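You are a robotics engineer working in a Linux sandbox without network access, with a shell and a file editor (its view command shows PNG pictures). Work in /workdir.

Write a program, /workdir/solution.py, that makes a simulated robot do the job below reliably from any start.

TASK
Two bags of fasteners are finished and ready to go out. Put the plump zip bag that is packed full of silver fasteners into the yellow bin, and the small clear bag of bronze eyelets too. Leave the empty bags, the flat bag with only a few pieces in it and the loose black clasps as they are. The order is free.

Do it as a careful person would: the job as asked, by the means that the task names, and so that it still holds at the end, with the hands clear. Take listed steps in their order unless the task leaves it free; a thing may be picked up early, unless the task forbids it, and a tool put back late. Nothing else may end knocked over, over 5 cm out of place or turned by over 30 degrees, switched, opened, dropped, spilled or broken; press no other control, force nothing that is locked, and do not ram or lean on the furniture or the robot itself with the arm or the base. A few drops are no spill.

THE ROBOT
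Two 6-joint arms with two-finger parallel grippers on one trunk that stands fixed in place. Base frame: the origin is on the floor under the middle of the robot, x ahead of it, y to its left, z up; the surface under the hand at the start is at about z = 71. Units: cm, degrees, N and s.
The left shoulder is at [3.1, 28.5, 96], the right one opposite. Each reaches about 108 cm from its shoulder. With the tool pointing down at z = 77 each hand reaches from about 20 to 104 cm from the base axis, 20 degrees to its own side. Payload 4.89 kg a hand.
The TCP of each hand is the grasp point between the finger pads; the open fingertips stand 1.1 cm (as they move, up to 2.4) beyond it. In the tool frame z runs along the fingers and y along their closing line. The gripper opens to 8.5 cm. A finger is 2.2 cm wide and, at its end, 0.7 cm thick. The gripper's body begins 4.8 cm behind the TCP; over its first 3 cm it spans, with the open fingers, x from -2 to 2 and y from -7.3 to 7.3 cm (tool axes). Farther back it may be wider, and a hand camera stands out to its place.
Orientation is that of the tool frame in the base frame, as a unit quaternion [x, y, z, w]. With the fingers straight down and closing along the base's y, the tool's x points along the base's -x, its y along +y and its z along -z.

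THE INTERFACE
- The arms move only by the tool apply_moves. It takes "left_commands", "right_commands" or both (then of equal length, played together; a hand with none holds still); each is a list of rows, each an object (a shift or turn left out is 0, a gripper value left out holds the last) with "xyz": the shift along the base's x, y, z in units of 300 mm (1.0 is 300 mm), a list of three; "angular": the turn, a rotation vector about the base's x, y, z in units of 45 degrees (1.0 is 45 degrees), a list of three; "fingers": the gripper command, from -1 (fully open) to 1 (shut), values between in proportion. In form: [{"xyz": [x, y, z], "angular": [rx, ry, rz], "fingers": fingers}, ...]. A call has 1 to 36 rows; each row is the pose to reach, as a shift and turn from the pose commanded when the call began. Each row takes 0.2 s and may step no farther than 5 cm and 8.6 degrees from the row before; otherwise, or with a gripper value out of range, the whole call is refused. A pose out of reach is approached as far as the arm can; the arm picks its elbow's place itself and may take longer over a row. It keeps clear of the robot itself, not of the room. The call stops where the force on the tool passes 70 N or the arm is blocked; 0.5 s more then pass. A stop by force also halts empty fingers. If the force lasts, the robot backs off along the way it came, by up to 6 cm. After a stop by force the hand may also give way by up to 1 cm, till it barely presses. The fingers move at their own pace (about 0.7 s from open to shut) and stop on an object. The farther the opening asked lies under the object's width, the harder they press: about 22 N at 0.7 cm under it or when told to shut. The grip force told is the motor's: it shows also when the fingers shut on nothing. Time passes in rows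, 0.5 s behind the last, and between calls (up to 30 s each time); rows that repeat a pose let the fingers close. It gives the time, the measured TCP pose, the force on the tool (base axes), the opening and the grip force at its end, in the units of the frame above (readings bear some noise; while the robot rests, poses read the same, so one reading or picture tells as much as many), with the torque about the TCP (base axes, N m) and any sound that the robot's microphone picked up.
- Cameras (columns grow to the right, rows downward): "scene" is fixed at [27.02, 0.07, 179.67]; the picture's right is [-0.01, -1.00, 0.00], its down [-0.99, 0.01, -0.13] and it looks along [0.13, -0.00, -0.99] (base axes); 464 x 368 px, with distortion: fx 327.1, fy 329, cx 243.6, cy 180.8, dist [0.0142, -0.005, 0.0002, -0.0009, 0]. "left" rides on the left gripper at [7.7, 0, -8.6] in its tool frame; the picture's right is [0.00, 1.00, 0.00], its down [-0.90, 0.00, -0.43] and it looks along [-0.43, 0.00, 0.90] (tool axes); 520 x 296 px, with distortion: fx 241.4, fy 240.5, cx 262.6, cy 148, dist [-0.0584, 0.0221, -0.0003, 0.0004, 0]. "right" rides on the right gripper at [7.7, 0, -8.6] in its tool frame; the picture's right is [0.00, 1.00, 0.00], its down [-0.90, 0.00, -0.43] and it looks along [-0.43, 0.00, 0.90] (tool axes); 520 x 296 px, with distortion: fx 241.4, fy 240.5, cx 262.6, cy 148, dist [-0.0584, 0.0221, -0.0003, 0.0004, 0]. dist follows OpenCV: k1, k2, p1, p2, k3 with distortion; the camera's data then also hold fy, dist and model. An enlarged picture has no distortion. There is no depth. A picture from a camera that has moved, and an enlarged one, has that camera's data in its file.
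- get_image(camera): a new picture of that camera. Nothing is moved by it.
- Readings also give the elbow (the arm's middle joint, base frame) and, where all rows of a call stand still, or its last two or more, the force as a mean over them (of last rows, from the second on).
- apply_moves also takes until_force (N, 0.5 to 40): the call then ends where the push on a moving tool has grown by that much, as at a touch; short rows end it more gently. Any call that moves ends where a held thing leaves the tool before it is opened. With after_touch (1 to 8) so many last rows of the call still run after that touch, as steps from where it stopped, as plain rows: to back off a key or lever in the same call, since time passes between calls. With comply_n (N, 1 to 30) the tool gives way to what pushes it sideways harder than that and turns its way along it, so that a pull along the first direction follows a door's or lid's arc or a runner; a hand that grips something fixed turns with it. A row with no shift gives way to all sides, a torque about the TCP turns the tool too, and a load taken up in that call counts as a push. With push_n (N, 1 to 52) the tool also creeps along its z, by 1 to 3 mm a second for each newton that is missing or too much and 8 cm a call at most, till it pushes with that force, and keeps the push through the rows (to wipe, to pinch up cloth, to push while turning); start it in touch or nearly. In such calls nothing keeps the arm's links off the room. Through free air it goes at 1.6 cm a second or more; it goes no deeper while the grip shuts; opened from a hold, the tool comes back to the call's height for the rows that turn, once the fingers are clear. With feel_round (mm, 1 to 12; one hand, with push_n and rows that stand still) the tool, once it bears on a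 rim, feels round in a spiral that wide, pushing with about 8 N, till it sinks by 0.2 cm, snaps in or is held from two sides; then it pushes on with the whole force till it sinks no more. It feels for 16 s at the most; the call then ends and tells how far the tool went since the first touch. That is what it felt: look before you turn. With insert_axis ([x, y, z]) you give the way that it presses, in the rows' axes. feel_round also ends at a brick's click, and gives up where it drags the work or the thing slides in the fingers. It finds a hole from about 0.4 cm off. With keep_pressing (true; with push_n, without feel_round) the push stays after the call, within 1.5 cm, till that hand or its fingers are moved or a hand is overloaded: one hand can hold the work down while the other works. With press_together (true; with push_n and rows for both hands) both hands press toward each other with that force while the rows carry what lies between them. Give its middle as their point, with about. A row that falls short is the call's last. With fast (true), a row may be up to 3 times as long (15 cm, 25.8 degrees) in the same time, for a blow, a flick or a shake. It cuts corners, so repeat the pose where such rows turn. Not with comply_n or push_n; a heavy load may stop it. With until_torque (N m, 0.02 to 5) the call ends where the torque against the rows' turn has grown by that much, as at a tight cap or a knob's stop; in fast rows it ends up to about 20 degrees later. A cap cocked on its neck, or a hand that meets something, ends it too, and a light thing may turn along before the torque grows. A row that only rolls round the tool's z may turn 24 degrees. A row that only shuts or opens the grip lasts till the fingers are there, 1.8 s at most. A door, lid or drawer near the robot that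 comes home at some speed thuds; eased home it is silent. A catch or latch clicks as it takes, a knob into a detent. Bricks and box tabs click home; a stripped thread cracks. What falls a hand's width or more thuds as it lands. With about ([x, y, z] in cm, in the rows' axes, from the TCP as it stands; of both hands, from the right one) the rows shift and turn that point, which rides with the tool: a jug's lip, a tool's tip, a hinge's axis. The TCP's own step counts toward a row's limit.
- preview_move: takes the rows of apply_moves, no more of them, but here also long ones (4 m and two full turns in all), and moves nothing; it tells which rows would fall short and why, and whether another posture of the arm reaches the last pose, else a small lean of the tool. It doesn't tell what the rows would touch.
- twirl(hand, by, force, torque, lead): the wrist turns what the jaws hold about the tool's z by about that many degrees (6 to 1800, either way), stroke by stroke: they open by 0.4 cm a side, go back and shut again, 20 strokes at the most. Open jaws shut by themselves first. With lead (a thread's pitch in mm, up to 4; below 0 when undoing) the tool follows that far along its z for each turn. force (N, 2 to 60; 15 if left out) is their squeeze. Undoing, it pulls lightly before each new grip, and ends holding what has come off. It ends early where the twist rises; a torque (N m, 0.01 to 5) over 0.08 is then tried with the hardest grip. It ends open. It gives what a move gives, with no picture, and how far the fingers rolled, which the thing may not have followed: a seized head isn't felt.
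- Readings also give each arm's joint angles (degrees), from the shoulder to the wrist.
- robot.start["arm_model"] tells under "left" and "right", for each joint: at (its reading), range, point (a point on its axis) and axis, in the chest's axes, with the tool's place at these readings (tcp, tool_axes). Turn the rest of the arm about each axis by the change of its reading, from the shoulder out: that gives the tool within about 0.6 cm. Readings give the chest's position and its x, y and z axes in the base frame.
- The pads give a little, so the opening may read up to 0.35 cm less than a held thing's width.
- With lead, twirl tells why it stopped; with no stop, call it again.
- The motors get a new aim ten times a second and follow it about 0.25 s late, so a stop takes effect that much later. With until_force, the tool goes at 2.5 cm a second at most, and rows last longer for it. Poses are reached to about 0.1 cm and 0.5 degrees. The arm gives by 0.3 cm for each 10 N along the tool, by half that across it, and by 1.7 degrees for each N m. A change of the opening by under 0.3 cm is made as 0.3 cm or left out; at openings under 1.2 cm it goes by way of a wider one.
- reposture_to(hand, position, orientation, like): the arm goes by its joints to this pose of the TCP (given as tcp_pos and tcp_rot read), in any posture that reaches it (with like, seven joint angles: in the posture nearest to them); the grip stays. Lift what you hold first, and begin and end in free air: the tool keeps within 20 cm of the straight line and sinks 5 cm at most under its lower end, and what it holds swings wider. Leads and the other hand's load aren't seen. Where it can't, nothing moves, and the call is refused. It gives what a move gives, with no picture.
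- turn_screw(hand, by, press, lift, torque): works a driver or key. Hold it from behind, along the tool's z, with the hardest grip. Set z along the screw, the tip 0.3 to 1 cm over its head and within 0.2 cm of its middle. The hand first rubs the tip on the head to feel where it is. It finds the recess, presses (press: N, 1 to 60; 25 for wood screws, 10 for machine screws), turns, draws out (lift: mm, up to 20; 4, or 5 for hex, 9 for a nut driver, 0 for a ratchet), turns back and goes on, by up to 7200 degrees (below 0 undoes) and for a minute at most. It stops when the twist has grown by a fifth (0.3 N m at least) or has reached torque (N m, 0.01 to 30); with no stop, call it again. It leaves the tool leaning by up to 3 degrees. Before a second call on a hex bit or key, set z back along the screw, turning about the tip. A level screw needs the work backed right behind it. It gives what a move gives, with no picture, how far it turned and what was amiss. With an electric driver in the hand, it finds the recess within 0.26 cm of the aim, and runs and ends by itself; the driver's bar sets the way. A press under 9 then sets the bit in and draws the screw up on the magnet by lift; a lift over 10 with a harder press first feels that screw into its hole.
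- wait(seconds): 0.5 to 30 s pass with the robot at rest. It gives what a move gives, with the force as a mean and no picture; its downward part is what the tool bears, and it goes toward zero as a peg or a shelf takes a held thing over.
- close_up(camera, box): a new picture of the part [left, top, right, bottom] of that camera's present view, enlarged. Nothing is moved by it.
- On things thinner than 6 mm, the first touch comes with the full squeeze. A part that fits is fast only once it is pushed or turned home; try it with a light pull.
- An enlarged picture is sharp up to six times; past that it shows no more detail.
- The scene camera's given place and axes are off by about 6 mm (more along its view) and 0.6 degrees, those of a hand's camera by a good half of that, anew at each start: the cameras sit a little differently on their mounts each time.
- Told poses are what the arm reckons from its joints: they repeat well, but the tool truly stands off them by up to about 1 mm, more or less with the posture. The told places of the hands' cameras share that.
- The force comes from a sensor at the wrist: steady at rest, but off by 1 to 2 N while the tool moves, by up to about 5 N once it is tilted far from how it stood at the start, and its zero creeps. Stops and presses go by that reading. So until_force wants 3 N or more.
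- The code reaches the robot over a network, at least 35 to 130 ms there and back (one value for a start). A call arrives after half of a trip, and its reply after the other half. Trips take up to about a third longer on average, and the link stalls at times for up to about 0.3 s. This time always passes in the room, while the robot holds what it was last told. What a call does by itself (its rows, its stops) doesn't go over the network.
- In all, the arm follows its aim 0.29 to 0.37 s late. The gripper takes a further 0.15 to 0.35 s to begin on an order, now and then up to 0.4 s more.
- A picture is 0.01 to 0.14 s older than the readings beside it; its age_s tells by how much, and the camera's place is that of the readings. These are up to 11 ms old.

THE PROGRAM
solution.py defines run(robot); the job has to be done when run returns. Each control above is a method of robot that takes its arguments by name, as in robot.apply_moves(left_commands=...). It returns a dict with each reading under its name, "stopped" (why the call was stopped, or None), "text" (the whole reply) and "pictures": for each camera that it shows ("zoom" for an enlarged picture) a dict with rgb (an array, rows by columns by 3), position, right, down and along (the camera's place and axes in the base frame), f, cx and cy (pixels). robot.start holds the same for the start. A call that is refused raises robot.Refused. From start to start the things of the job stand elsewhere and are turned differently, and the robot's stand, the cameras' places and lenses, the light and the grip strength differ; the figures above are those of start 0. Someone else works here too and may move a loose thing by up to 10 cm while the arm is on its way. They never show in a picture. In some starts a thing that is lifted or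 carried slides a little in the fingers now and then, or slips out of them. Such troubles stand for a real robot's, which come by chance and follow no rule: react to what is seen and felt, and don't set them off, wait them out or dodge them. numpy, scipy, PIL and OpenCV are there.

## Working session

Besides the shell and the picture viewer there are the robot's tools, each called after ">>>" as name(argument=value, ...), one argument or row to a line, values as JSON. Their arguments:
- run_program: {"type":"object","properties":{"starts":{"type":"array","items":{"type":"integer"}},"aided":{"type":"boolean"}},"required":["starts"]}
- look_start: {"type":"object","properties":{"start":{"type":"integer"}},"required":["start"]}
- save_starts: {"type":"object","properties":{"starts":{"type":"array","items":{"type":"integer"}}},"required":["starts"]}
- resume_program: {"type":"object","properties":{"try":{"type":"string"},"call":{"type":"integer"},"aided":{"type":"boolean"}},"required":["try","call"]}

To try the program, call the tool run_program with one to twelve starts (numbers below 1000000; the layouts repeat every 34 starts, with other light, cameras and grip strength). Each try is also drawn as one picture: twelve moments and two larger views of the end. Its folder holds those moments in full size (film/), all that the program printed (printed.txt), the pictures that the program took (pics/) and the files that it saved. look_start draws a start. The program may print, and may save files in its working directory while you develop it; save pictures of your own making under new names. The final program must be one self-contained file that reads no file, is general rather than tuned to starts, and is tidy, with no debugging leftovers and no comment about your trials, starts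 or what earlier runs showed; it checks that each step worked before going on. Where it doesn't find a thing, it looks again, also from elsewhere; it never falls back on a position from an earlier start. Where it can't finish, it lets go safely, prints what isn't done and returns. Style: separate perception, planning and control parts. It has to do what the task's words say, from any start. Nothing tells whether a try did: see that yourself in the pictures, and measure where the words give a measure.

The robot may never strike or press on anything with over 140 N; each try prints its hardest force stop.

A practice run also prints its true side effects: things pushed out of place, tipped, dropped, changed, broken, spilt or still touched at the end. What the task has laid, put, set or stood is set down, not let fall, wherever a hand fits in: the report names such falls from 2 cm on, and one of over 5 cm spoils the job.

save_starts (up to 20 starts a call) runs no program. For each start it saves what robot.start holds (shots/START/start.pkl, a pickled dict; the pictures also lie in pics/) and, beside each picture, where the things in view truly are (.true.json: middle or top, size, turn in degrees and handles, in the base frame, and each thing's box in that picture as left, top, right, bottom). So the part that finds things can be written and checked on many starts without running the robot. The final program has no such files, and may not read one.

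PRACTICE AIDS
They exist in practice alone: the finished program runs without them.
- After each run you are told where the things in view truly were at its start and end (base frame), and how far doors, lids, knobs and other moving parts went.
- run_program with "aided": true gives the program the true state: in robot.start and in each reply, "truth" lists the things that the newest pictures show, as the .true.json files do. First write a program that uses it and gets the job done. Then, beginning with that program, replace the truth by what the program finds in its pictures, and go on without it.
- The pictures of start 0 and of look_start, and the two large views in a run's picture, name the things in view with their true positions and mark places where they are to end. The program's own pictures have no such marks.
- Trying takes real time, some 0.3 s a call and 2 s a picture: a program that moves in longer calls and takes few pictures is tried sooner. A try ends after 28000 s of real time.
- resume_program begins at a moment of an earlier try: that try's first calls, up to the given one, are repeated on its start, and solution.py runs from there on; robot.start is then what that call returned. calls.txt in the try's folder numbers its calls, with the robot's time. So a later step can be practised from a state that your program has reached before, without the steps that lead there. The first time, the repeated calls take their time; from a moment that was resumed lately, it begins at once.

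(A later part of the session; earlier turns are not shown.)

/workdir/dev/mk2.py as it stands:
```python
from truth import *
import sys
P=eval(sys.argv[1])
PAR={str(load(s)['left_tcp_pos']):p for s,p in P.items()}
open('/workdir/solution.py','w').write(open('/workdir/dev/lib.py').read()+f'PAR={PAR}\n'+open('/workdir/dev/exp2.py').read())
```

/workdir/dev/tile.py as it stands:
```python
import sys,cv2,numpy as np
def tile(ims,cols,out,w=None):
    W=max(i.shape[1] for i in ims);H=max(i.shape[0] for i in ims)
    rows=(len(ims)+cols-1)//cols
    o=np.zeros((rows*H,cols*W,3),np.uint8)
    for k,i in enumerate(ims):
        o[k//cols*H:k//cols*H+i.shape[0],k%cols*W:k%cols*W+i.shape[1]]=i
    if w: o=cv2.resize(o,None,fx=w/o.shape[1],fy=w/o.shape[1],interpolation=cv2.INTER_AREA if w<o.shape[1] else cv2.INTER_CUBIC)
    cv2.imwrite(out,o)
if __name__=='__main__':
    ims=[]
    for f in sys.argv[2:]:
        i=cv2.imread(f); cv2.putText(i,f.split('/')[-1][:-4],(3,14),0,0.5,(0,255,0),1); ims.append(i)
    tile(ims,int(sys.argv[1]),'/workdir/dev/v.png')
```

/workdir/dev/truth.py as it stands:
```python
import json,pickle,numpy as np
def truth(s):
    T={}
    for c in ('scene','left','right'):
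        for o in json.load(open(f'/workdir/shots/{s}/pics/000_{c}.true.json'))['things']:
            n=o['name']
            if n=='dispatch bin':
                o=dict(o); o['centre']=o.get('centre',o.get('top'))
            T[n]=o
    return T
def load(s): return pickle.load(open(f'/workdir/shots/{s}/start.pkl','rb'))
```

>>> run_program(
  starts=[24,26,27,33,18,20,2,7],
  aided=true,
)

```text
start 24: the program ran to its end; ended at 18 s after 12 calls; force stops 0; side effects: eyelet bag is still touched; picture: runs/010_start24/film.png
truly, at the start (base frame, cm): filled snap bag middle [43.4, -9.3, 71.9], turned 178.0 degrees; dispatch bin top [32.4, 12.8, 71.4], turned -40.0 degrees; bronze eyelet bag middle [71.1, -22.3, 79.6], turned -170.0 degrees; snap socket middle [68.2, 27.0, 71.6], turned 15.0 degrees; snap stud middle [67.0, 27.8, 71.6], turned 55.0 degrees; part-filled zip bag middle [67.3, 28.0, 71.6]; snap stud middle [69.2, 27.8, 71.6], turned -105.0 degrees; snap socket middle [68.1, 28.5, 71.6], turned -65.0 degrees; snap socket middle [70.3, 28.6, 71.6], turned 135.0 degrees; snap socket middle [66.6, 29.1, 71.6], turned 95.0 degrees; snap stud middle [69.2, 29.4, 71.6], turned 175.0 degrees; snap stud middle [67.7, 29.8, 71.6], turned -25.0 degrees; snap socket middle [68.7, 30.6, 71.6], turned -145.0 degrees; snap tray middle [62.6, 33.0, 73.5], turned 132.0 degrees; clasp tub middle [64.5, -23.1, 75.0], turned 130.0 degrees; empty zip bag middle [70.5, 9.4, 73.1]
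truly, at the end (base frame, cm): filled snap bag middle [43.4, -9.3, 71.9], turned 178.0 degrees; dispatch bin top [32.4, 12.8, 71.4], turned -40.0 degrees; bronze eyelet bag middle [62.6, -10.2, 88.6]; navy thread cone middle [50.5, -17.3, 76.6], turned 135.0 degrees; clasp tub middle [64.5, -23.1, 75.0], turned 130.0 degrees; empty zip bag middle [76.7, -5.0, 73.5]; empty zip bag middle [76.9, -4.0, 73.3]; empty zip bag middle [78.1, -5.2, 73.3]; empty zip bag middle [69.0, 5.0, 73.0]; empty zip bag middle [72.3, 2.8, 72.7]; empty zip bag middle [75.9, -0.1, 72.6]; empty zip bag middle [77.5, -1.6, 72.6]; empty zip bag middle [71.4, 5.0, 72.7]; empty zip bag middle [70.5, 9.4, 73.1]; empty zip bag middle [72.2, 8.3, 72.3]; empty zip bag middle [79.9, 0.9, 72.4]

start 26: the program ran to its end; ended at 21 s after 12 calls; force stops 0; side effects: eyelet bag is still touched; picture: runs/010_start26/film.png
truly, at the start (base frame, cm): filled snap bag middle [45.3, -8.0, 71.9], turned 174.0 degrees; dispatch bin top [31.5, 10.5, 71.4], turned -70.0 degrees; bronze eyelet bag middle [78.1, -22.3, 79.6], turned -170.0 degrees; empty zip bag middle [77.5, 9.4, 73.1]; snap stud middle [74.1, 27.8, 71.6], turned 55.0 degrees; stray snap socket middle [56.4, 29.5, 71.2], turned 135.0 degrees; part-filled zip bag middle [74.4, 28.0, 71.6]; snap socket middle [75.2, 27.0, 71.6], turned 15.0 degrees; snap tray middle [69.7, 33.0, 73.5], turned 132.0 degrees; snap socket middle [73.7, 29.1, 71.6], turned 95.0 degrees; snap socket middle [75.2, 28.5, 71.6], turned -65.0 degrees; empty zip bag middle [76.0, 5.0, 73.0]; snap stud middle [76.3, 27.8, 71.6], turned -105.0 degrees; snap stud middle [74.7, 29.8, 71.6], turned -25.0 degrees; snap stud middle [76.2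, 29.4, 71.6], turned 175.0 degrees; empty zip bag middle [80.0, 10.6, 72.3]
truly, at the end (base frame, cm): filled snap bag middle [45.3, -8.0, 71.9], turned 174.0 degrees; dispatch bin top [31.5, 10.5, 71.4], turned -70.0 degrees; bronze eyelet bag middle [69.7, -10.2, 87.9]; navy thread cone middle [57.5, -17.3, 76.6], turned 135.0 degrees; clasp tub middle [71.6, -23.1, 75.0], turned 130.0 degrees; empty zip bag middle [83.8, -5.0, 73.5]; empty zip bag middle [84.0, -4.0, 73.3]; empty zip bag middle [85.2, -5.2, 73.3]; empty zip bag middle [76.0, 5.0, 73.0]; empty zip bag middle [79.4, 2.8, 72.7]; empty zip bag middle [82.9, -0.1, 72.6]; empty zip bag middle [84.6, -1.6, 72.6]; empty zip bag middle [78.5, 5.0, 72.7]; empty zip bag middle [77.5, 9.4, 73.1]; empty zip bag middle [79.3, 8.3, 72.3]; empty zip bag middle [87.0, 0.9, 72.4]

start 27: the program ran to its end; ended at 19 s after 12 calls; force stops 0; side effects: eyelet bag is still touched; picture: runs/010_start27/film.png
truly, at the start (base frame, cm): filled snap bag middle [58.7, 0.8, 71.9], turned 90.0 degrees; dispatch bin top [39.6, 12.7, 71.4], turned 68.0 degrees; bronze eyelet bag middle [74.6, -18.8, 79.6], turned -170.0 degrees; snap tray middle [66.2, 36.5, 73.5], turned 132.0 degrees; snap stud middle [70.6, 31.3, 71.6], turned 55.0 degrees; snap socket middle [70.1, 32.6, 71.6], turned 95.0 degrees; part-filled zip bag middle [70.8, 31.5, 71.6]; snap socket middle [71.7, 30.5, 71.6], turned 15.0 degrees; snap socket middle [71.7, 32.1, 71.6], turned -65.0 degrees; snap stud middle [71.2, 33.4, 71.6], turned -25.0 degrees; snap stud middle [72.7, 31.3, 71.6], turned -105.0 degrees; snap stud middle [72.7, 32.9, 71.6], turned 175.0 degrees; snap socket middle [72.3, 34.1, 71.6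], turned -145.0 degrees; snap socket middle [73.8, 32.1, 71.6], turned 135.0 degrees; empty zip bag middle [74.0, 12.9, 73.1]; empty zip bag middle [76.5, 14.2, 72.3]
truly, at the end (base frame, cm): filled snap bag middle [58.7, 0.8, 71.9], turned 90.0 degrees; dispatch bin top [39.6, 12.7, 71.4], turned 68.0 degrees; bronze eyelet bag middle [65.8, -6.9, 88.2]; navy thread cone middle [54.0, -13.8, 76.6], turned 135.0 degrees; clasp tub middle [68.0, -19.6, 75.0], turned 130.0 degrees; empty zip bag middle [80.2, -1.5, 73.5]; empty zip bag middle [80.5, -0.5, 73.3]; empty zip bag middle [72.5, 8.5, 73.0]; empty zip bag middle [81.7, -1.7, 73.3]; empty zip bag middle [75.8, 6.3, 72.7]; empty zip bag middle [79.4, 3.4, 72.6]; empty zip bag middle [75.0, 8.6, 72.7]; empty zip bag middle [81.1, 1.9, 72.6]; empty zip bag middle [74.0, 12.9, 73.1]; empty zip bag middle [75.7, 11.9, 72.3]; empty zip bag middle [83.5, 4.4, 72.4]

start 33: the program ran to its end; ended at 18 s after 12 calls; force stops 0; side effects: eyelet bag is still touched; picture: runs/010_start33/film.png
truly, at the start (base frame, cm): filled snap bag middle [53.9, 5.9, 71.9], turned -166.0 degrees; dispatch bin top [27.2, 17.6, 71.4], turned 177.0 degrees; bronze eyelet bag middle [71.1, -15.2, 79.6], turned -170.0 degrees; clasp tub middle [64.5, -16.0, 75.0], turned 130.0 degrees; navy thread cone middle [50.5, -10.2, 76.6], turned 135.0 degrees; stray snap socket middle [49.4, 36.6, 71.2], turned 135.0 degrees; snap tray middle [62.7, 40.0, 73.5], turned 132.0 degrees; dished antique brass button middle [39.1, 37.7, 71.3], turned 155.0 degrees; pearl-faced button middle [39.7, 39.7, 71.3], turned -105.0 degrees; small button middle [46.0, 46.1, 71.2], turned -101.0 degrees; snap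 socket middle [66.6, 36.1, 71.6], turned 95.0 degrees; snap stud middle [67.0, 34.9, 71.6], turned 55.0 degrees; part-filled zip bag middle [67.3, 35.0, 71.6]; small button middle [44.6, 46.8, 71.2], turned -132.0 degrees; small button middle [45.9, 47.5, 71.2], turned -70.0 degrees; small button middle [43.2, 46.4, 71.2], turned 135.0 degrees
truly, at the end (base frame, cm): filled snap bag middle [53.9, 5.9, 71.9], turned -166.0 degrees; dispatch bin top [27.2, 17.6, 71.4], turned 177.0 degrees; bronze eyelet bag middle [62.7, -3.1, 87.7]; navy thread cone middle [50.5, -10.2, 76.6], turned 135.0 degrees; clasp tub middle [64.5, -16.0, 75.0], turned 130.0 degrees; empty zip bag middle [76.7, 2.0, 73.5]; empty zip bag middle [76.9, 3.1, 73.3]; empty zip bag middle [69.0, 12.0, 73.0]; empty zip bag middle [78.1, 1.8, 73.3]; empty zip bag middle [72.3, 9.8, 72.7]; empty zip bag middle [75.9, 6.9, 72.6]; empty zip bag middle [71.4, 12.1, 72.7]; empty zip bag middle [77.5, 5.5, 72.6]; empty zip bag middle [70.5, 16.5, 73.1]; empty zip bag middle [72.2, 15.4, 72.3]; empty zip bag middle [79.9, 8.0, 72.4]

start 18: the program ran to its end; ended at 18 s after 12 calls; force stops 0; side effects: eyelet bag is still touched; picture: runs/010_start18/film.png
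truly, at the start (base frame, cm): filled snap bag middle [47.3, 7.6, 71.9], turned -154.0 degrees; dispatch bin top [19.8, 25.4, 71.3], turned 32.0 degrees; bronze eyelet bag middle [74.6, -18.8, 79.6], turned -170.0 degrees; dispatch bin middle [19.7, 25.4, 74.9], turned 32.0 degrees; bright brass button middle [41.2, 31.4, 71.3], turned -165.0 degrees; flat antique brass button middle [40.4, 33.2, 71.3], turned 135.0 degrees; dark-faced brass button middle [40.7, 35.1, 71.3], turned -145.0 degrees; flat antique brass button middle [39.1, 36.6, 71.3], turned 175.0 degrees; dished antique brass button middle [42.6, 34.1, 71.3], turned 155.0 degrees; bright brass button middle [41.2, 37.3, 71.3], turned -125.0 degrees; pearl-faced button middle [43.2, 36.1, 71.3], turned -105.0 degrees; small button middle [46.7, 42.8, 71.2], turned 135.0 degrees; navy thread cone middle [54.0, -13.8, 76.6], turned 135.0 degrees; stray snap socket middle [52.9, 33.1, 71.2], turned 135.0 degrees; small button middle [46.6, 44.5, 71.2], turned 166.0 degrees; small button middle [48.1, 43.2, 71.2], turned -132.0 degrees
truly, at the end (base frame, cm): filled snap bag middle [47.3, 7.6, 71.9], turned -154.0 degrees; dispatch bin top [19.8, 25.5, 71.3], turned 32.0 degrees; bronze eyelet bag middle [66.3, -6.8, 87.8]; navy thread cone middle [54.0, -13.8, 76.6], turned 135.0 degrees; clasp tub middle [68.0, -19.6, 75.0], turned 130.0 degrees; empty zip bag middle [80.2, -1.5, 73.5]; empty zip bag middle [80.5, -0.5, 73.3]; empty zip bag middle [72.5, 8.5, 73.0]; empty zip bag middle [81.7, -1.7, 73.3]; empty zip bag middle [75.8, 6.3, 72.7]; empty zip bag middle [79.4, 3.4, 72.6]; empty zip bag middle [75.0, 8.5, 72.7]; empty zip bag middle [81.1, 1.9, 72.6]; empty zip bag middle [74.0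, 12.9, 73.1]; empty zip bag middle [75.7, 11.9, 72.3]; empty zip bag middle [83.5, 4.4, 72.4]

start 20: the program ran to its end; ended at 20 s after 12 calls; force stops 0; side effects: eyelet bag is still touched; picture: runs/010_start20/film.png
truly, at the start (base frame, cm): filled snap bag middle [57.5, 21.5, 71.9], turned -100.0 degrees; dispatch bin top [21.3, 29.0, 71.3], turned 46.0 degrees; bronze eyelet bag middle [74.6, -11.7, 79.6], turned -170.0 degrees; dispatch bin middle [21.3, 29.0, 74.9], turned 46.0 degrees; bright brass button middle [41.2, 38.5, 71.3], turned -165.0 degrees; flat antique brass button middle [40.4, 40.3, 71.3], turned 135.0 degrees; dark-faced brass button middle [40.7, 42.2, 71.3], turned -145.0 degrees; dished antique brass button middle [42.6, 41.2, 71.3], turned 155.0 degrees; flat antique brass button middle [39.1, 43.7, 71.3], turned 175.0 degrees; bright brass button middle [41.2, 44.3, 71.3], turned -125.0 degrees; pearl-faced button middle [43.2, 43.2, 71.3], turned -105.0 degrees; stray snap socket middle [52.9, 40.1, 71.2], turned 135.0 degrees; small button middle [46.7, 49.9, 71.2], turned 135.0 degrees; navy thread cone middle [54.0, -6.7, 76.6], turned 135.0 degrees; small button middle [48.1, 50.3, 71.2], turned -132.0 degrees; small button middle [49.5, 49.6, 71.2], turned -101.0 degrees
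truly, at the end (base frame, cm): filled snap bag middle [57.5, 21.5, 71.9], turned -100.0 degrees; dispatch bin top [21.3, 29.0, 71.3], turned 46.0 degrees; bronze eyelet bag middle [66.9, -0.2, 87.3]; navy thread cone middle [54.0, -6.7, 76.6], turned 135.0 degrees; clasp tub middle [68.0, -12.5, 75.0], turned 130.0 degrees; empty zip bag middle [80.2, 5.5, 73.5]; empty zip bag middle [80.5, 6.6, 73.3]; empty zip bag middle [81.7, 5.4, 73.3]; empty zip bag middle [72.5, 15.6, 73.0]; empty zip bag middle [75.8, 13.4, 72.7]; empty zip bag middle [79.4, 10.5, 72.6]; empty zip bag middle [81.1, 9.0, 72.6]; empty zip bag middle [75.0, 15.6, 72.7]; empty zip bag middle [74.0, 20.0, 73.1]; empty zip bag middle [85.1, 8.2, 72.5]; empty zip bag middle [83.5, 11.5, 72.4]

start 2: the program ran to its end; ended at 18 s after 12 calls; force stops 0; side effects: eyelet bag is still touched; picture: runs/010_start2/film.png
truly, at the start (base frame, cm): filled snap bag middle [61.8, 21.8, 71.9], turned -113.0 degrees; dispatch bin top [19.9, 26.0, 71.3], turned 26.0 degrees; bronze eyelet bag middle [74.6, -18.8, 79.6], turned -170.0 degrees; dispatch bin middle [19.8, 26.0, 74.9], turned 26.0 degrees; bright brass button middle [41.2, 31.4, 71.3], turned -165.0 degrees; flat antique brass button middle [40.4, 33.2, 71.3], turned 135.0 degrees; dark-faced brass button middle [40.7, 35.1, 71.3], turned -145.0 degrees; flat antique brass button middle [39.1, 36.6, 71.3], turned 175.0 degrees; dished antique brass button middle [42.6, 34.1, 71.3], turned 155.0 degrees; bright brass button middle [41.2, 37.3, 71.3], turned -125.0 degrees; pearl-faced button middle [43.2, 36.1, 71.3], turned -105.0 degrees; small button middle [46.7, 42.8, 71.2], turned 135.0 degrees; navy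 thread cone middle [54.0, -13.8, 76.6], turned 135.0 degrees; stray snap socket middle [52.9, 33.1, 71.2], turned 135.0 degrees; small button middle [46.6, 44.5, 71.2], turned 166.0 degrees; small button middle [48.1, 43.2, 71.2], turned -132.0 degrees
truly, at the end (base frame, cm): filled snap bag middle [61.8, 21.8, 71.9], turned -113.0 degrees; dispatch bin top [19.9, 26.0, 71.3], turned 26.0 degrees; bronze eyelet bag middle [65.7, -7.2, 87.9]; navy thread cone middle [54.0, -13.8, 76.6], turned 135.0 degrees; clasp tub middle [68.0, -19.6, 75.0], turned 130.0 degrees; empty zip bag middle [80.2, -1.5, 73.5]; empty zip bag middle [80.5, -0.5, 73.3]; empty zip bag middle [72.5, 8.5, 73.0]; empty zip bag middle [81.7, -1.7, 73.3]; empty zip bag middle [75.8, 6.3, 72.7]; empty zip bag middle [79.4, 3.4, 72.6]; empty zip bag middle [75.0, 8.5, 72.7]; empty zip bag middle [81.1, 1.9, 72.6]; empty zip bag middle [74.0, 12.9, 73.1]; empty zip bag middle [75.7, 11.9, 72.3]; empty zip bag middle [83.5, 4.4, 72.4]

start 7: the program ran to its end; ended at 18 s after 12 calls; force stops 0; side effects: eyelet bag is still touched; picture: runs/010_start7/film.png
truly, at the start (base frame, cm): filled snap bag middle [32.8, 10.8, 71.9], turned 179.0 degrees; bronze eyelet bag middle [71.1, -15.3, 79.6], turned -170.0 degrees; bright brass button middle [37.7, 35.0, 71.3], turned -165.0 degrees; flat antique brass button middle [36.8, 36.7, 71.3], turned 135.0 degrees; dispatch bin middle [17.4, 29.2, 74.9], turned 132.0 degrees; dark-faced brass button middle [37.1, 38.6, 71.3], turned -145.0 degrees; dished antique brass button middle [39.1, 37.7, 71.3], turned 155.0 degrees; flat antique brass button middle [35.5, 40.1, 71.3], turned 175.0 degrees; pearl-faced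 button middle [39.7, 39.7, 71.3], turned -105.0 degrees; bright brass button middle [37.7, 40.8, 71.3], turned -125.0 degrees; stray snap socket middle [49.4, 36.6, 71.2], turned 135.0 degrees; navy thread cone middle [50.5, -10.3, 76.6], turned 135.0 degrees; small button middle [43.2, 46.3, 71.2], turned 135.0 degrees; small button middle [44.6, 46.8, 71.2], turned -132.0 degrees; small button middle [46.0, 46.0, 71.2], turned -101.0 degrees; small button middle [43.1, 48.0, 71.2], turned 166.0 degrees
truly, at the end (base frame, cm): filled snap bag middle [32.8, 10.8, 71.9], turned 179.0 degrees; bronze eyelet bag middle [62.3, -3.7, 88.0]; navy thread cone middle [50.5, -10.3, 76.6], turned 135.0 degrees; clasp tub middle [64.5, -16.1, 75.0], turned 130.0 degrees; empty zip bag middle [76.7, 2.0, 73.5]; empty zip bag middle [76.9, 3.0, 73.3]; empty zip bag middle [69.0, 12.0, 73.0]; empty zip bag middle [78.2, 1.8, 73.3]; empty zip bag middle [72.3, 9.8, 72.7]; empty zip bag middle [75.9, 6.9, 72.6]; empty zip bag middle [71.4, 12.1, 72.7]; empty zip bag middle [77.5, 5.4, 72.6]; empty zip bag middle [70.5, 16.4, 73.1]; empty zip bag middle [72.2, 15.4, 72.3]; empty zip bag middle [79.9, 8.0, 72.4]; empty zip bag middle [81.6, 4.6, 72.5]
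```

```bash
cd /workdir; for s in 24 26 27 33 18 20 2 7; do echo -n "$s "; cat runs/010_start$s/notes.txt; done
```

```text
24 (20, 0, 0.3, 1.0, 78.6) woke False dc [0. 0. 0.] F [-0.3, -1.1, 0.3] [-0.3, -1.5, 0.2] gap 0.88 0.48 0.48 rel [ 0.8 -0.1  1.3] tub [ 0. -0.  0.]
26 (20, 0, 0.3, 1.0, 79.1) woke False dc [0. 0. 0.] F [-0.3, 0.5, 0.5] [-0.4, 0.7, 1.0] gap 0.29 0.23 0.23 rel [ 0.9 -0.3  2.5] tub [ 0.1 -0.   0. ]
27 (30, 0, 0.3, 1.0, 78.5) woke False dc [0. 0. 0.] F [-1.5, -0.8, 0.8] [-2.0, -1.1, 0.7] gap 0.4 0.48 0.48 rel [ 1.  -0.1  1.4] tub [ 0. -0.  0.]
33 (30, 0, 0.3, 1.0, 79.0) woke False dc [0. 0. 0.] F [0.6, 0.8, 0.6] [1.0, 1.0, 1.0] gap 0.48 0.4 0.4 rel [ 0.9 -0.6  2.4] tub [ 0. -0.  0.]
18 (30, 30, 0.3, 1.5, 78.5) woke True dc [ 0.   0.  -0.2] F [0.5, 0.8, -0.6] [0.3, 1.1, 0.3] gap 1.55 0.21 0.21 rel [ 1. -0.  2.] tub [ 0. -0.  0.]
20 (30, 30, 0.3, 1.5, 79.0) woke True dc [ 0.  -0.1 -0.2] F [-0.2, -0.1, -2.2] [-0.2, -0.9, -1.9] gap 0.17 0.17 0.13 rel [ 1.7 -0.1  2.9] tub [ 0. -0.  0.]
2 (40, 15, 0.3, 1.2, 78.3) woke False dc [0. 0. 0.] F [-0.7, 1.0, 0.0] [-0.8, 0.7, 0.6] gap 0.71 0.31 0.31 rel [ 1.  -0.   1.4] tub [ 0. -0.  0.]
7 (40, 15, 0.3, 1.2, 78.9) woke False dc [0. 0. 0.] F [0.3, -1.4, -0.4] [0.3, -1.5, -0.3] gap 0.31 0.31 0.31 rel [ 1.1 -0.1  1.9] tub [ 0. -0.  0.]
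```

```bash
cd /workdir/dev; python3 mk2.py "{24:(30,0,0.3,1.0,78.0),26:(30,0,0.3,1.0,77.5),27:(30,0,-0.5,1.0,78.1),33:(30,0,1.1,1.0,78.7),18:(30,-20,0.3,1.0,78.3),20:(30,0,0.3,2.0,78.3),2:(30,0,0.3,0.0,78.3),7:(30,22,0.3,1.0,78.0)}"
```

```text
(no output)
```

>>> run_program(
  starts=[24,26,27,33,18,20,2,7],
  aided=true,
)

```text
start 24: the program ran to its end; ended at 18 s after 12 calls; force stops 0; side effects: eyelet bag is still touched; picture: runs/011_start24/film.png
truly, at the start (base frame, cm): filled snap bag middle [43.4, -9.3, 71.9], turned 178.0 degrees; dispatch bin top [32.4, 12.8, 71.4], turned -40.0 degrees; bronze eyelet bag middle [71.1, -22.3, 79.6], turned -170.0 degrees; snap socket middle [68.2, 27.0, 71.6], turned 15.0 degrees; snap stud middle [67.0, 27.8, 71.6], turned 55.0 degrees; part-filled zip bag middle [67.3, 28.0, 71.6]; snap stud middle [69.2, 27.8, 71.6], turned -105.0 degrees; snap socket middle [68.1, 28.5, 71.6], turned -65.0 degrees; snap socket middle [70.3, 28.6, 71.6], turned 135.0 degrees; snap socket middle [66.6, 29.1, 71.6], turned 95.0 degrees; snap stud middle [69.2, 29.4, 71.6], turned 175.0 degrees; snap stud middle [67.7, 29.8, 71.6], turned -25.0 degrees; snap socket middle [68.7, 30.6, 71.6], turned -145.0 degrees; snap tray middle [62.6, 33.0, 73.5], turned 132.0 degrees; clasp tub middle [64.5, -23.1, 75.0], turned 130.0 degrees; empty zip bag middle [70.5, 9.4, 73.1]
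truly, at the end (base frame, cm): filled snap bag middle [43.4, -9.3, 71.9], turned 178.0 degrees; dispatch bin top [32.4, 12.8, 71.4], turned -40.0 degrees; bronze eyelet bag middle [62.5, -10.2, 88.2]; navy thread cone middle [50.5, -17.3, 76.6], turned 135.0 degrees; clasp tub middle [64.7, -23.0, 75.0], turned 130.0 degrees; empty zip bag middle [76.7, -5.0, 73.5]; empty zip bag middle [76.9, -4.0, 73.3]; empty zip bag middle [69.0, 5.0, 73.0]; empty zip bag middle [78.1, -5.2, 73.3]; empty zip bag middle [72.3, 2.8, 72.7]; empty zip bag middle [75.9, -0.1, 72.6]; empty zip bag middle [71.4, 5.0, 72.7]; empty zip bag middle [77.5, -1.6, 72.6]; empty zip bag middle [70.5, 9.4, 73.1]; empty zip bag middle [72.2, 8.3, 72.3]; empty zip bag middle [79.9, 0.9, 72.4]

start 26: the program ran to its end; ended at 18 s after 12 calls; force stops 0; side effects: eyelet bag is still touched; picture: runs/011_start26/film.png
truly, at the start (base frame, cm): filled snap bag middle [45.3, -8.0, 71.9], turned 174.0 degrees; dispatch bin top [31.5, 10.5, 71.4], turned -70.0 degrees; bronze eyelet bag middle [78.1, -22.3, 79.6], turned -170.0 degrees; empty zip bag middle [77.5, 9.4, 73.1]; snap stud middle [74.1, 27.8, 71.6], turned 55.0 degrees; stray snap socket middle [56.4, 29.5, 71.2], turned 135.0 degrees; part-filled zip bag middle [74.4, 28.0, 71.6]; snap socket middle [75.2, 27.0, 71.6], turned 15.0 degrees; snap tray middle [69.7, 33.0, 73.5], turned 132.0 degrees; snap socket middle [73.7, 29.1, 71.6], turned 95.0 degrees; snap socket middle [75.2, 28.5, 71.6], turned -65.0 degrees; empty zip bag middle [76.0, 5.0, 73.0]; snap stud middle [76.3, 27.8, 71.6], turned -105.0 degrees; snap stud middle [74.7, 29.8, 71.6], turned -25.0 degrees; snap stud middle [76.2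, 29.4, 71.6], turned 175.0 degrees; empty zip bag middle [80.0, 10.6, 72.3]
truly, at the end (base frame, cm): filled snap bag middle [45.3, -8.0, 71.9], turned 174.0 degrees; dispatch bin top [31.5, 10.5, 71.4], turned -70.0 degrees; bronze eyelet bag middle [69.3, -10.3, 88.0]; navy thread cone middle [57.5, -17.3, 76.6], turned 135.0 degrees; clasp tub middle [70.5, -23.3, 75.0], turned 130.0 degrees; empty zip bag middle [83.8, -5.0, 73.5]; empty zip bag middle [84.0, -4.0, 73.3]; empty zip bag middle [76.0, 5.0, 73.0]; empty zip bag middle [85.2, -5.2, 73.3]; empty zip bag middle [79.4, 2.8, 72.7]; empty zip bag middle [82.9, -0.1, 72.6]; empty zip bag middle [78.5, 5.0, 72.7]; empty zip bag middle [84.6, -1.6, 72.6]; empty zip bag middle [77.5, 9.4, 73.1]; empty zip bag middle [79.3, 8.3, 72.3]; empty zip bag middle [87.0, 0.9, 72.4]

start 27: the program ran to its end; ended at 19 s after 12 calls; force stops 0; side effects: eyelet bag is still touched; picture: runs/011_start27/film.png
truly, at the start (base frame, cm): filled snap bag middle [58.7, 0.8, 71.9], turned 90.0 degrees; dispatch bin top [39.6, 12.7, 71.4], turned 68.0 degrees; bronze eyelet bag middle [74.6, -18.8, 79.6], turned -170.0 degrees; snap tray middle [66.2, 36.5, 73.5], turned 132.0 degrees; snap stud middle [70.6, 31.3, 71.6], turned 55.0 degrees; snap socket middle [70.1, 32.6, 71.6], turned 95.0 degrees; part-filled zip bag middle [70.8, 31.5, 71.6]; snap socket middle [71.7, 30.5, 71.6], turned 15.0 degrees; snap socket middle [71.7, 32.1, 71.6], turned -65.0 degrees; snap stud middle [71.2, 33.4, 71.6], turned -25.0 degrees; snap stud middle [72.7, 31.3, 71.6], turned -105.0 degrees; snap stud middle [72.7, 32.9, 71.6], turned 175.0 degrees; snap socket middle [72.3, 34.1, 71.6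], turned -145.0 degrees; snap socket middle [73.8, 32.1, 71.6], turned 135.0 degrees; empty zip bag middle [74.0, 12.9, 73.1]; empty zip bag middle [76.5, 14.2, 72.3]
truly, at the end (base frame, cm): filled snap bag middle [58.7, 0.8, 71.9], turned 90.0 degrees; dispatch bin top [39.6, 12.7, 71.4], turned 68.0 degrees; bronze eyelet bag middle [65.2, -6.8, 87.2]; navy thread cone middle [54.0, -13.8, 76.6], turned 135.0 degrees; clasp tub middle [68.0, -19.6, 75.0], turned 130.0 degrees; empty zip bag middle [80.2, -1.5, 73.5]; empty zip bag middle [80.5, -0.5, 73.3]; empty zip bag middle [72.5, 8.5, 73.0]; empty zip bag middle [75.8, 6.3, 72.7]; empty zip bag middle [81.7, -1.7, 73.3]; empty zip bag middle [79.4, 3.4, 72.6]; empty zip bag middle [75.0, 8.6, 72.7]; empty zip bag middle [81.1, 1.9, 72.6]; empty zip bag middle [74.0, 12.9, 73.1]; empty zip bag middle [75.7, 11.9, 72.3]; empty zip bag middle [83.5, 4.4, 72.4]

start 33: the program ran to its end; ended at 18 s after 12 calls; force stops 0; side effects: eyelet bag is still touched; picture: runs/011_start33/film.png
truly, at the start (base frame, cm): filled snap bag middle [53.9, 5.9, 71.9], turned -166.0 degrees; dispatch bin top [27.2, 17.6, 71.4], turned 177.0 degrees; bronze eyelet bag middle [71.1, -15.2, 79.6], turned -170.0 degrees; clasp tub middle [64.5, -16.0, 75.0], turned 130.0 degrees; navy thread cone middle [50.5, -10.2, 76.6], turned 135.0 degrees; stray snap socket middle [49.4, 36.6, 71.2], turned 135.0 degrees; snap tray middle [62.7, 40.0, 73.5], turned 132.0 degrees; dished antique brass button middle [39.1, 37.7, 71.3], turned 155.0 degrees; pearl-faced button middle [39.7, 39.7, 71.3], turned -105.0 degrees; small button middle [46.0, 46.1, 71.2], turned -101.0 degrees; snap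 socket middle [66.6, 36.1, 71.6], turned 95.0 degrees; snap stud middle [67.0, 34.9, 71.6], turned 55.0 degrees; part-filled zip bag middle [67.3, 35.0, 71.6]; small button middle [44.6, 46.8, 71.2], turned -132.0 degrees; small button middle [45.9, 47.5, 71.2], turned -70.0 degrees; small button middle [43.2, 46.4, 71.2], turned 135.0 degrees
truly, at the end (base frame, cm): filled snap bag middle [53.9, 5.9, 71.9], turned -166.0 degrees; dispatch bin top [27.2, 17.6, 71.4], turned 177.0 degrees; bronze eyelet bag middle [62.8, -3.4, 88.0]; navy thread cone middle [50.5, -10.2, 76.6], turned 135.0 degrees; clasp tub middle [64.5, -16.0, 75.0], turned 130.0 degrees; empty zip bag middle [76.7, 2.0, 73.5]; empty zip bag middle [76.9, 3.1, 73.3]; empty zip bag middle [78.1, 1.8, 73.3]; empty zip bag middle [69.0, 12.0, 73.0]; empty zip bag middle [72.3, 9.8, 72.7]; empty zip bag middle [75.9, 6.9, 72.6]; empty zip bag middle [77.5, 5.5, 72.6]; empty zip bag middle [71.4, 12.1, 72.7]; empty zip bag middle [70.5, 16.5, 73.1]; empty zip bag middle [79.9, 8.0, 72.4]; empty zip bag middle [81.6, 4.6, 72.5]

start 18: the program ran to its end; ended at 17 s after 12 calls; force stops 0; side effects: eyelet bag is still touched; picture: runs/011_start18/film.png
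truly, at the start (base frame, cm): filled snap bag middle [47.3, 7.6, 71.9], turned -154.0 degrees; dispatch bin top [19.8, 25.4, 71.3], turned 32.0 degrees; bronze eyelet bag middle [74.6, -18.8, 79.6], turned -170.0 degrees; dispatch bin middle [19.7, 25.4, 74.9], turned 32.0 degrees; bright brass button middle [41.2, 31.4, 71.3], turned -165.0 degrees; flat antique brass button middle [40.4, 33.2, 71.3], turned 135.0 degrees; dark-faced brass button middle [40.7, 35.1, 71.3], turned -145.0 degrees; flat antique brass button middle [39.1, 36.6, 71.3], turned 175.0 degrees; dished antique brass button middle [42.6, 34.1, 71.3], turned 155.0 degrees; bright brass button middle [41.2, 37.3, 71.3], turned -125.0 degrees; pearl-faced button middle [43.2, 36.1, 71.3], turned -105.0 degrees; small button middle [46.7, 42.8, 71.2], turned 135.0 degrees; navy thread cone middle [54.0, -13.8, 76.6], turned 135.0 degrees; stray snap socket middle [52.9, 33.1, 71.2], turned 135.0 degrees; small button middle [46.6, 44.5, 71.2], turned 166.0 degrees; small button middle [48.1, 43.2, 71.2], turned -132.0 degrees
truly, at the end (base frame, cm): filled snap bag middle [47.3, 7.6, 71.9], turned -154.0 degrees; dispatch bin top [19.8, 25.5, 71.3], turned 32.0 degrees; bronze eyelet bag middle [65.9, -6.5, 87.9]; navy thread cone middle [54.0, -13.8, 76.6], turned 135.0 degrees; clasp tub middle [68.0, -19.6, 75.0], turned 130.0 degrees; empty zip bag middle [80.2, -1.5, 73.5]; empty zip bag middle [80.5, -0.5, 73.3]; empty zip bag middle [72.5, 8.5, 73.0]; empty zip bag middle [75.8, 6.3, 72.7]; empty zip bag middle [81.7, -1.7, 73.3]; empty zip bag middle [79.4, 3.4, 72.6]; empty zip bag middle [75.0, 8.5, 72.7]; empty zip bag middle [81.1, 1.9, 72.6]; empty zip bag middle [74.0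, 12.9, 73.1]; empty zip bag middle [75.7, 11.9, 72.3]; empty zip bag middle [83.5, 4.4, 72.4]

start 20: the program ran to its end; ended at 18 s after 12 calls; force stops 0; side effects: eyelet bag is still touched; picture: runs/011_start20/film.png
truly, at the start (base frame, cm): filled snap bag middle [57.5, 21.5, 71.9], turned -100.0 degrees; dispatch bin top [21.3, 29.0, 71.3], turned 46.0 degrees; bronze eyelet bag middle [74.6, -11.7, 79.6], turned -170.0 degrees; dispatch bin middle [21.3, 29.0, 74.9], turned 46.0 degrees; bright brass button middle [41.2, 38.5, 71.3], turned -165.0 degrees; flat antique brass button middle [40.4, 40.3, 71.3], turned 135.0 degrees; dark-faced brass button middle [40.7, 42.2, 71.3], turned -145.0 degrees; dished antique brass button middle [42.6, 41.2, 71.3], turned 155.0 degrees; flat antique brass button middle [39.1, 43.7, 71.3], turned 175.0 degrees; bright brass button middle [41.2, 44.3, 71.3], turned -125.0 degrees; pearl-faced button middle [43.2, 43.2, 71.3], turned -105.0 degrees; stray snap socket middle [52.9, 40.1, 71.2], turned 135.0 degrees; small button middle [46.7, 49.9, 71.2], turned 135.0 degrees; navy thread cone middle [54.0, -6.7, 76.6], turned 135.0 degrees; small button middle [48.1, 50.3, 71.2], turned -132.0 degrees; small button middle [49.5, 49.6, 71.2], turned -101.0 degrees
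truly, at the end (base frame, cm): filled snap bag middle [57.5, 21.5, 71.9], turned -100.0 degrees; dispatch bin top [21.3, 29.0, 71.3], turned 46.0 degrees; bronze eyelet bag middle [65.9, 0.1, 88.3]; navy thread cone middle [54.0, -6.7, 76.6], turned 135.0 degrees; clasp tub middle [68.1, -12.5, 75.0], turned 130.0 degrees; empty zip bag middle [80.2, 5.5, 73.5]; empty zip bag middle [80.5, 6.6, 73.3]; empty zip bag middle [72.5, 15.6, 73.0]; empty zip bag middle [75.8, 13.4, 72.7]; empty zip bag middle [81.7, 5.4, 73.3]; empty zip bag middle [79.4, 10.5, 72.6]; empty zip bag middle [75.0, 15.6, 72.7]; empty zip bag middle [81.1, 9.0, 72.6]; empty zip bag middle [74.0, 20.0, 73.1]; empty zip bag middle [75.7, 18.9, 72.3]; empty zip bag middle [83.5, 11.5, 72.4]

start 2: the program ran to its end; ended at 17 s after 12 calls; force stops 0; side effects: eyelet bag is still touched; something was spilt; picture: runs/011_start2/film.png
truly, at the start (base frame, cm): filled snap bag middle [61.8, 21.8, 71.9], turned -113.0 degrees; dispatch bin top [19.9, 26.0, 71.3], turned 26.0 degrees; bronze eyelet bag middle [74.6, -18.8, 79.6], turned -170.0 degrees; dispatch bin middle [19.8, 26.0, 74.9], turned 26.0 degrees; bright brass button middle [41.2, 31.4, 71.3], turned -165.0 degrees; flat antique brass button middle [40.4, 33.2, 71.3], turned 135.0 degrees; dark-faced brass button middle [40.7, 35.1, 71.3], turned -145.0 degrees; flat antique brass button middle [39.1, 36.6, 71.3], turned 175.0 degrees; dished antique brass button middle [42.6, 34.1, 71.3], turned 155.0 degrees; bright brass button middle [41.2, 37.3, 71.3], turned -125.0 degrees; pearl-faced button middle [43.2, 36.1, 71.3], turned -105.0 degrees; small button middle [46.7, 42.8, 71.2], turned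 135.0 degrees; navy thread cone middle [54.0, -13.8, 76.6], turned 135.0 degrees; stray snap socket middle [52.9, 33.1, 71.2], turned 135.0 degrees; small button middle [46.6, 44.5, 71.2], turned 166.0 degrees; small button middle [48.1, 43.2, 71.2], turned -132.0 degrees
truly, at the end (base frame, cm): filled snap bag middle [61.8, 21.8, 71.9], turned -113.0 degrees; dispatch bin top [19.9, 26.0, 71.3], turned 26.0 degrees; bronze eyelet bag middle [65.8, -6.9, 88.1]; navy thread cone middle [54.0, -13.8, 76.6], turned 135.0 degrees; clasp tub middle [68.1, -19.6, 75.0], turned 130.0 degrees; empty zip bag middle [80.2, -1.5, 73.5]; empty zip bag middle [80.5, -0.5, 73.3]; empty zip bag middle [81.7, -1.7, 73.3]; empty zip bag middle [72.5, 8.5, 73.0]; empty zip bag middle [75.8, 6.3, 72.7]; empty zip bag middle [79.4, 3.4, 72.6]; empty zip bag middle [81.1, 1.9, 72.6]; empty zip bag middle [75.0, 8.5, 72.7]; empty zip bag middle [85.1, 1.1, 72.5]; empty zip bag middle [83.5, 4.4, 72.4]; empty zip bag middle [74.0, 12.9, 73.1]

start 7: the program ran to its end; ended at 19 s after 12 calls; force stops 0; side effects: eyelet bag is still touched; picture: runs/011_start7/film.png
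truly, at the start (base frame, cm): filled snap bag middle [32.8, 10.8, 71.9], turned 179.0 degrees; bronze eyelet bag middle [71.1, -15.3, 79.6], turned -170.0 degrees; bright brass button middle [37.7, 35.0, 71.3], turned -165.0 degrees; flat antique brass button middle [36.8, 36.7, 71.3], turned 135.0 degrees; dispatch bin middle [17.4, 29.2, 74.9], turned 132.0 degrees; dark-faced brass button middle [37.1, 38.6, 71.3], turned -145.0 degrees; dished antique brass button middle [39.1, 37.7, 71.3], turned 155.0 degrees; flat antique brass button middle [35.5, 40.1, 71.3], turned 175.0 degrees; pearl-faced button middle [39.7, 39.7, 71.3], turned -105.0 degrees; bright brass button middle [37.7, 40.8, 71.3], turned -125.0 degrees; stray snap socket middle [49.4, 36.6, 71.2], turned 135.0 degrees; navy thread cone middle [50.5, -10.3, 76.6], turned 135.0 degrees; small button middle [43.2, 46.3, 71.2], turned 135.0 degrees; small button middle [44.6, 46.8, 71.2], turned -132.0 degrees; small button middle [46.0, 46.0, 71.2], turned -101.0 degrees; small button middle [43.1, 48.0, 71.2], turned 166.0 degrees
truly, at the end (base frame, cm): filled snap bag middle [32.8, 10.8, 71.9], turned 179.0 degrees; bronze eyelet bag middle [62.4, -3.6, 88.1]; navy thread cone middle [50.5, -10.3, 76.6], turned 135.0 degrees; clasp tub middle [64.5, -16.0, 75.0], turned 130.0 degrees; empty zip bag middle [76.7, 2.0, 73.5]; empty zip bag middle [76.9, 3.0, 73.3]; empty zip bag middle [78.2, 1.8, 73.3]; empty zip bag middle [69.0, 12.0, 73.0]; empty zip bag middle [72.3, 9.8, 72.7]; empty zip bag middle [75.9, 6.9, 72.6]; empty zip bag middle [77.5, 5.4, 72.6]; empty zip bag middle [71.4, 12.1, 72.7]; empty zip bag middle [70.5, 16.4, 73.1]; empty zip bag middle [81.6, 4.6, 72.5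]; empty zip bag middle [79.9, 8.0, 72.4]; empty zip bag middle [72.2, 15.4, 72.3]
```

```bash
cd /workdir; for s in 24 26 27 33 18 20 2 7; do echo -n "$s "; cat runs/011_start$s/notes.txt; done
```

```text
24 (30, 0, 0.3, 1.0, 78.0) woke False dc [0. 0. 0.] F [-0.6, -1.4, 0.1] [-0.3, -1.7, -0.6] gap 0.88 0.4 0.4 rel [ 0.8 -0.4  0.9] tub [0.2 0.1 0. ]
26 (30, 0, 0.3, 1.0, 77.5) woke False dc [0. 0. 0.] F [-0.1, 1.4, 0.1] [14.0, 3.3, 19.5] gap 1.04 0.36 0.36 rel [ 0.9 -0.1  0.6] tub [-1.  -0.2  0. ]
27 (30, 0, -0.5, 1.0, 78.1) woke False dc [0. 0. 0.] F [-1.7, -0.8, 0.6] [-2.0, -0.7, 0.6] gap 0.32 0.28 0.28 rel [ 0.8 -0.2  1.9] tub [ 0. -0.  0.]
33 (30, 0, 1.1, 1.0, 78.7) woke False dc [ 0.3 -0.1  0. ] F [0.4, 1.0, 0.4] [1.4, 0.7, 5.5] gap 0.64 0.48 0.48 rel [1.1 0.2 1.8] tub [ 0. -0.  0.]
18 (30, -20, 0.3, 1.0, 78.3) woke False dc [0. 0. 0.] F [1.1, 1.5, -0.7] [1.5, 1.6, 0.9] gap 2.04 0.36 0.36 rel [ 0.9 -0.5  1.7] tub [ 0. -0.  0.]
20 (30, 0, 0.3, 2.0, 78.3) woke False dc [0. 0. 0.] F [0.8, -0.3, -2.6] [-0.5, -0.9, -0.9] gap 1.58 0.43 0.43 rel [ 2.  -0.1  1.3] tub [ 0.1 -0.   0. ]
2 (30, 0, 0.3, 0.0, 78.3) woke False dc [0. 0. 0.] F [0.2, 0.3, 0.0] [0.3, 1.1, 3.1] gap 0.61 0.48 0.51 rel [-0.1 -0.1  1.5] tub [ 0.1 -0.   0. ]
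7 (30, 22, 0.3, 1.0, 78.0) woke False dc [0. 0. 0.] F [-0.4, -1.0, -0.5] [-0.2, -0.7, -0.2] gap 0.47 0.47 0.47 rel [0.6 0.2 1.1] tub [0.  0.1 0. ]
```

```bash
cd /workdir; python3 dev/tile.py 2 $(ls runs/011_start2/pics/*right.png | tail -4)
```

```text
(no output)
```

View /workdir/dev/v.png

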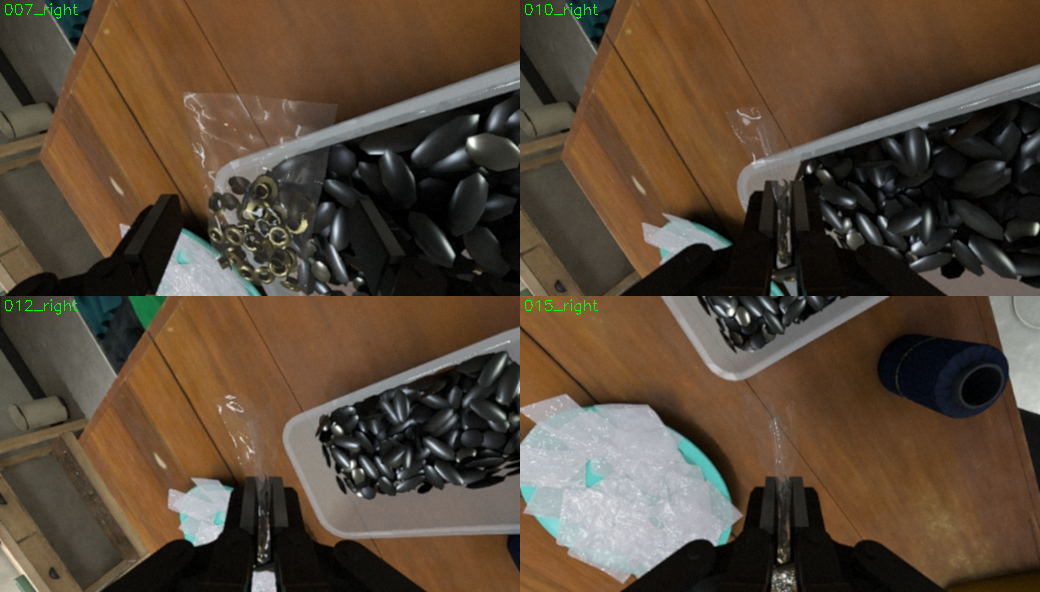

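```bash
cd /workdir; ls runs/011_start2/film | tr '\n' ' '; python3 - <<'E'
import cv2,glob,sys,numpy as np
sys.path.insert(0,'dev')
from tile import tile
fs=sorted(glob.glob('runs/011_start2/film/*'))
a=cv2.imread(fs[2]); b=cv2.imread(fs[11]); print(a.shape,b.shape)
tile([cv2.resize(i[120:,150:520],None,fx=1.9,fy=1.9,interpolation=cv2.INTER_CUBIC) for i in (a,b)],2,'dev/v.png')
E
```

```text
00_0s.png 01_0s.png 02_6s.png 03_6s.png 04_6s.png 05_12s.png 06_12s.png 07_17s.png 08_17s.png 09_17s.png 10_17s.png 11_17s.png (400, 640, 3) (400, 640, 3)
```

View /workdir/dev/v.png

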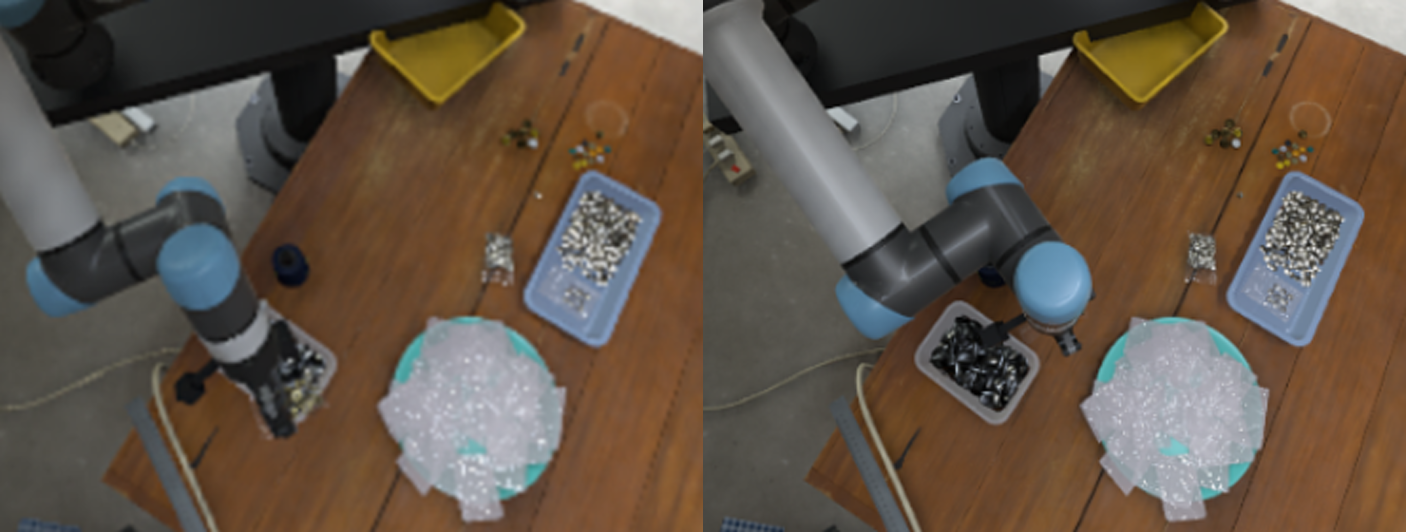

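```bash
cd /workdir; python3 - <<'E'
import cv2,glob,sys,numpy as np
sys.path.insert(0,'dev')
from tile import tile
g=lambda i:(255*(i/255.)**0.6).astype(np.uint8)
a=cv2.imread('runs/011_start2/pics/010_right.png')[150:,260:]; b=cv2.imread('runs/011_start2/pics/012_right.png')[120:266,260:]
tile([g(cv2.resize(i,None,fx=2.5,fy=2.5,interpolation=cv2.INTER_CUBIC)) for i in (a,b)],2,'dev/v.png')
E
```

```text
(no output)
```

View /workdir/dev/v.png

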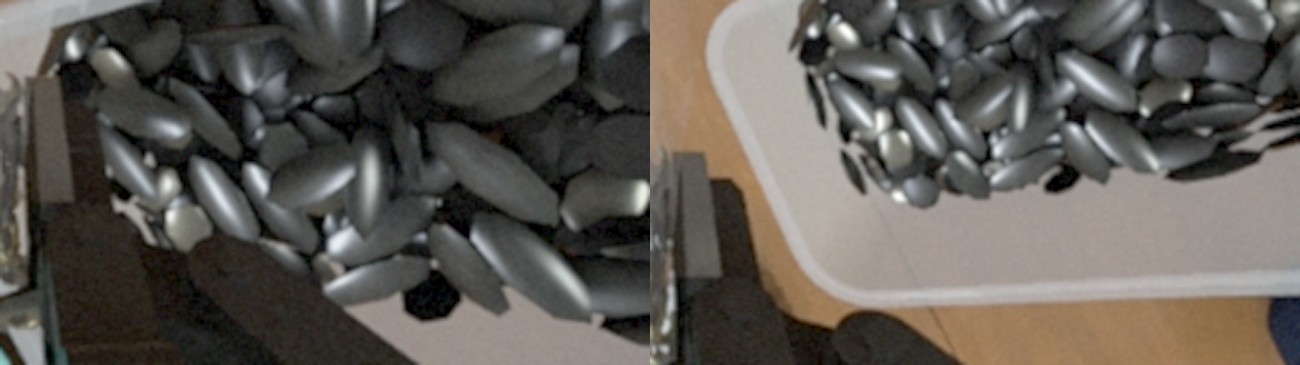

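```bash
cd /workdir; python3 - <<'E'
import pickle,sys,cv2
for s in (1,5,24):
    S=pickle.load(open(f'runs/008_start{s}/shots.pkl','rb'))
    last=None
    for p in S:
        b=[t for t in p['truth'] if t['name']=='dispatch bin']
        if b:
            c=b[0].get('top',b[0].get('centre'))[:2]
            if c!=last: print(s,p['tag'],c,p.get('tcp'),p.get('rot')); last=c
E
tail -7 runs/008_start24/log.txt | cut -c1-150
```

```text
1 scene [34.2, 12.6] None None
1 after1 [34.6, 11.8] [35.85, 9.91, 91.93] [-0.267, 0.964, 0.002, -0.001]
5 scene [39.4, 6.6] None None
5 after1 [39.9, 7.4] [37.73, 3.92, 91.98] [0.286, 0.958, -0.001, 0.0]
24 scene [32.4, 12.8] None None
24 after1 [31.9, 12.1] [30.33, 10.38, 91.98] [0.94, -0.341, 0.0, 0.0]
right [50.6 -5.2 87.3] -> [50.57, -5.26, 87.32] F[0.3, 0.2, 0.2] gap 0.0 30.4 None filled[35.3, 14.8, 72.3],None,None,None{'name': 'filled snap bag', 
right [30.3 10.3 89. ] -> [30.36, 10.35, 88.95] F[0.0, 0.0, 0.2] gap 0.0 30.4 None filled[35.3, 14.8, 72.3],None,None,None{'name': 'filled snap bag', 
right [30.3 10.3 77. ] -> [30.35, 10.38, 76.97] F[-0.2, 0.4, 0.4] gap 0.0 30.8 None filled[35.3, 14.8, 72.3],None,None,None{'name': 'filled snap bag',
right [30.3 10.3 73. ] -> [30.37, 10.39, 73.8] F[0.2, 0.1, 1.0] gap 0.0 30.5 stopped in row 14 (right hand): the force on the tool changed by as much 
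right [30.4 10.4 73.8] -> [30.35, 10.34, 73.8] F[0.0, 0.2, 0.1] gap 5.56 0.0 None filled[34.8, 14.2, 72.3],None,None,None{'name': 'filled snap bag', '
right [30.4 10.4 92. ] -> [30.33, 10.38, 91.98] F[0.3, -0.1, -0.2] gap 5.56 0.1 None filled[34.9, 14.5, 72.2],None,None,None{'name': 'filled snap bag'
right [ 25. -68. 100.] -> [25.02, -67.92, 99.94] F[0.0, -0.3, 0.0] gap 8.52 0.0 None filled[34.9, 14.5, 72.2],None,None,None{'name': 'filled snap bag'
```

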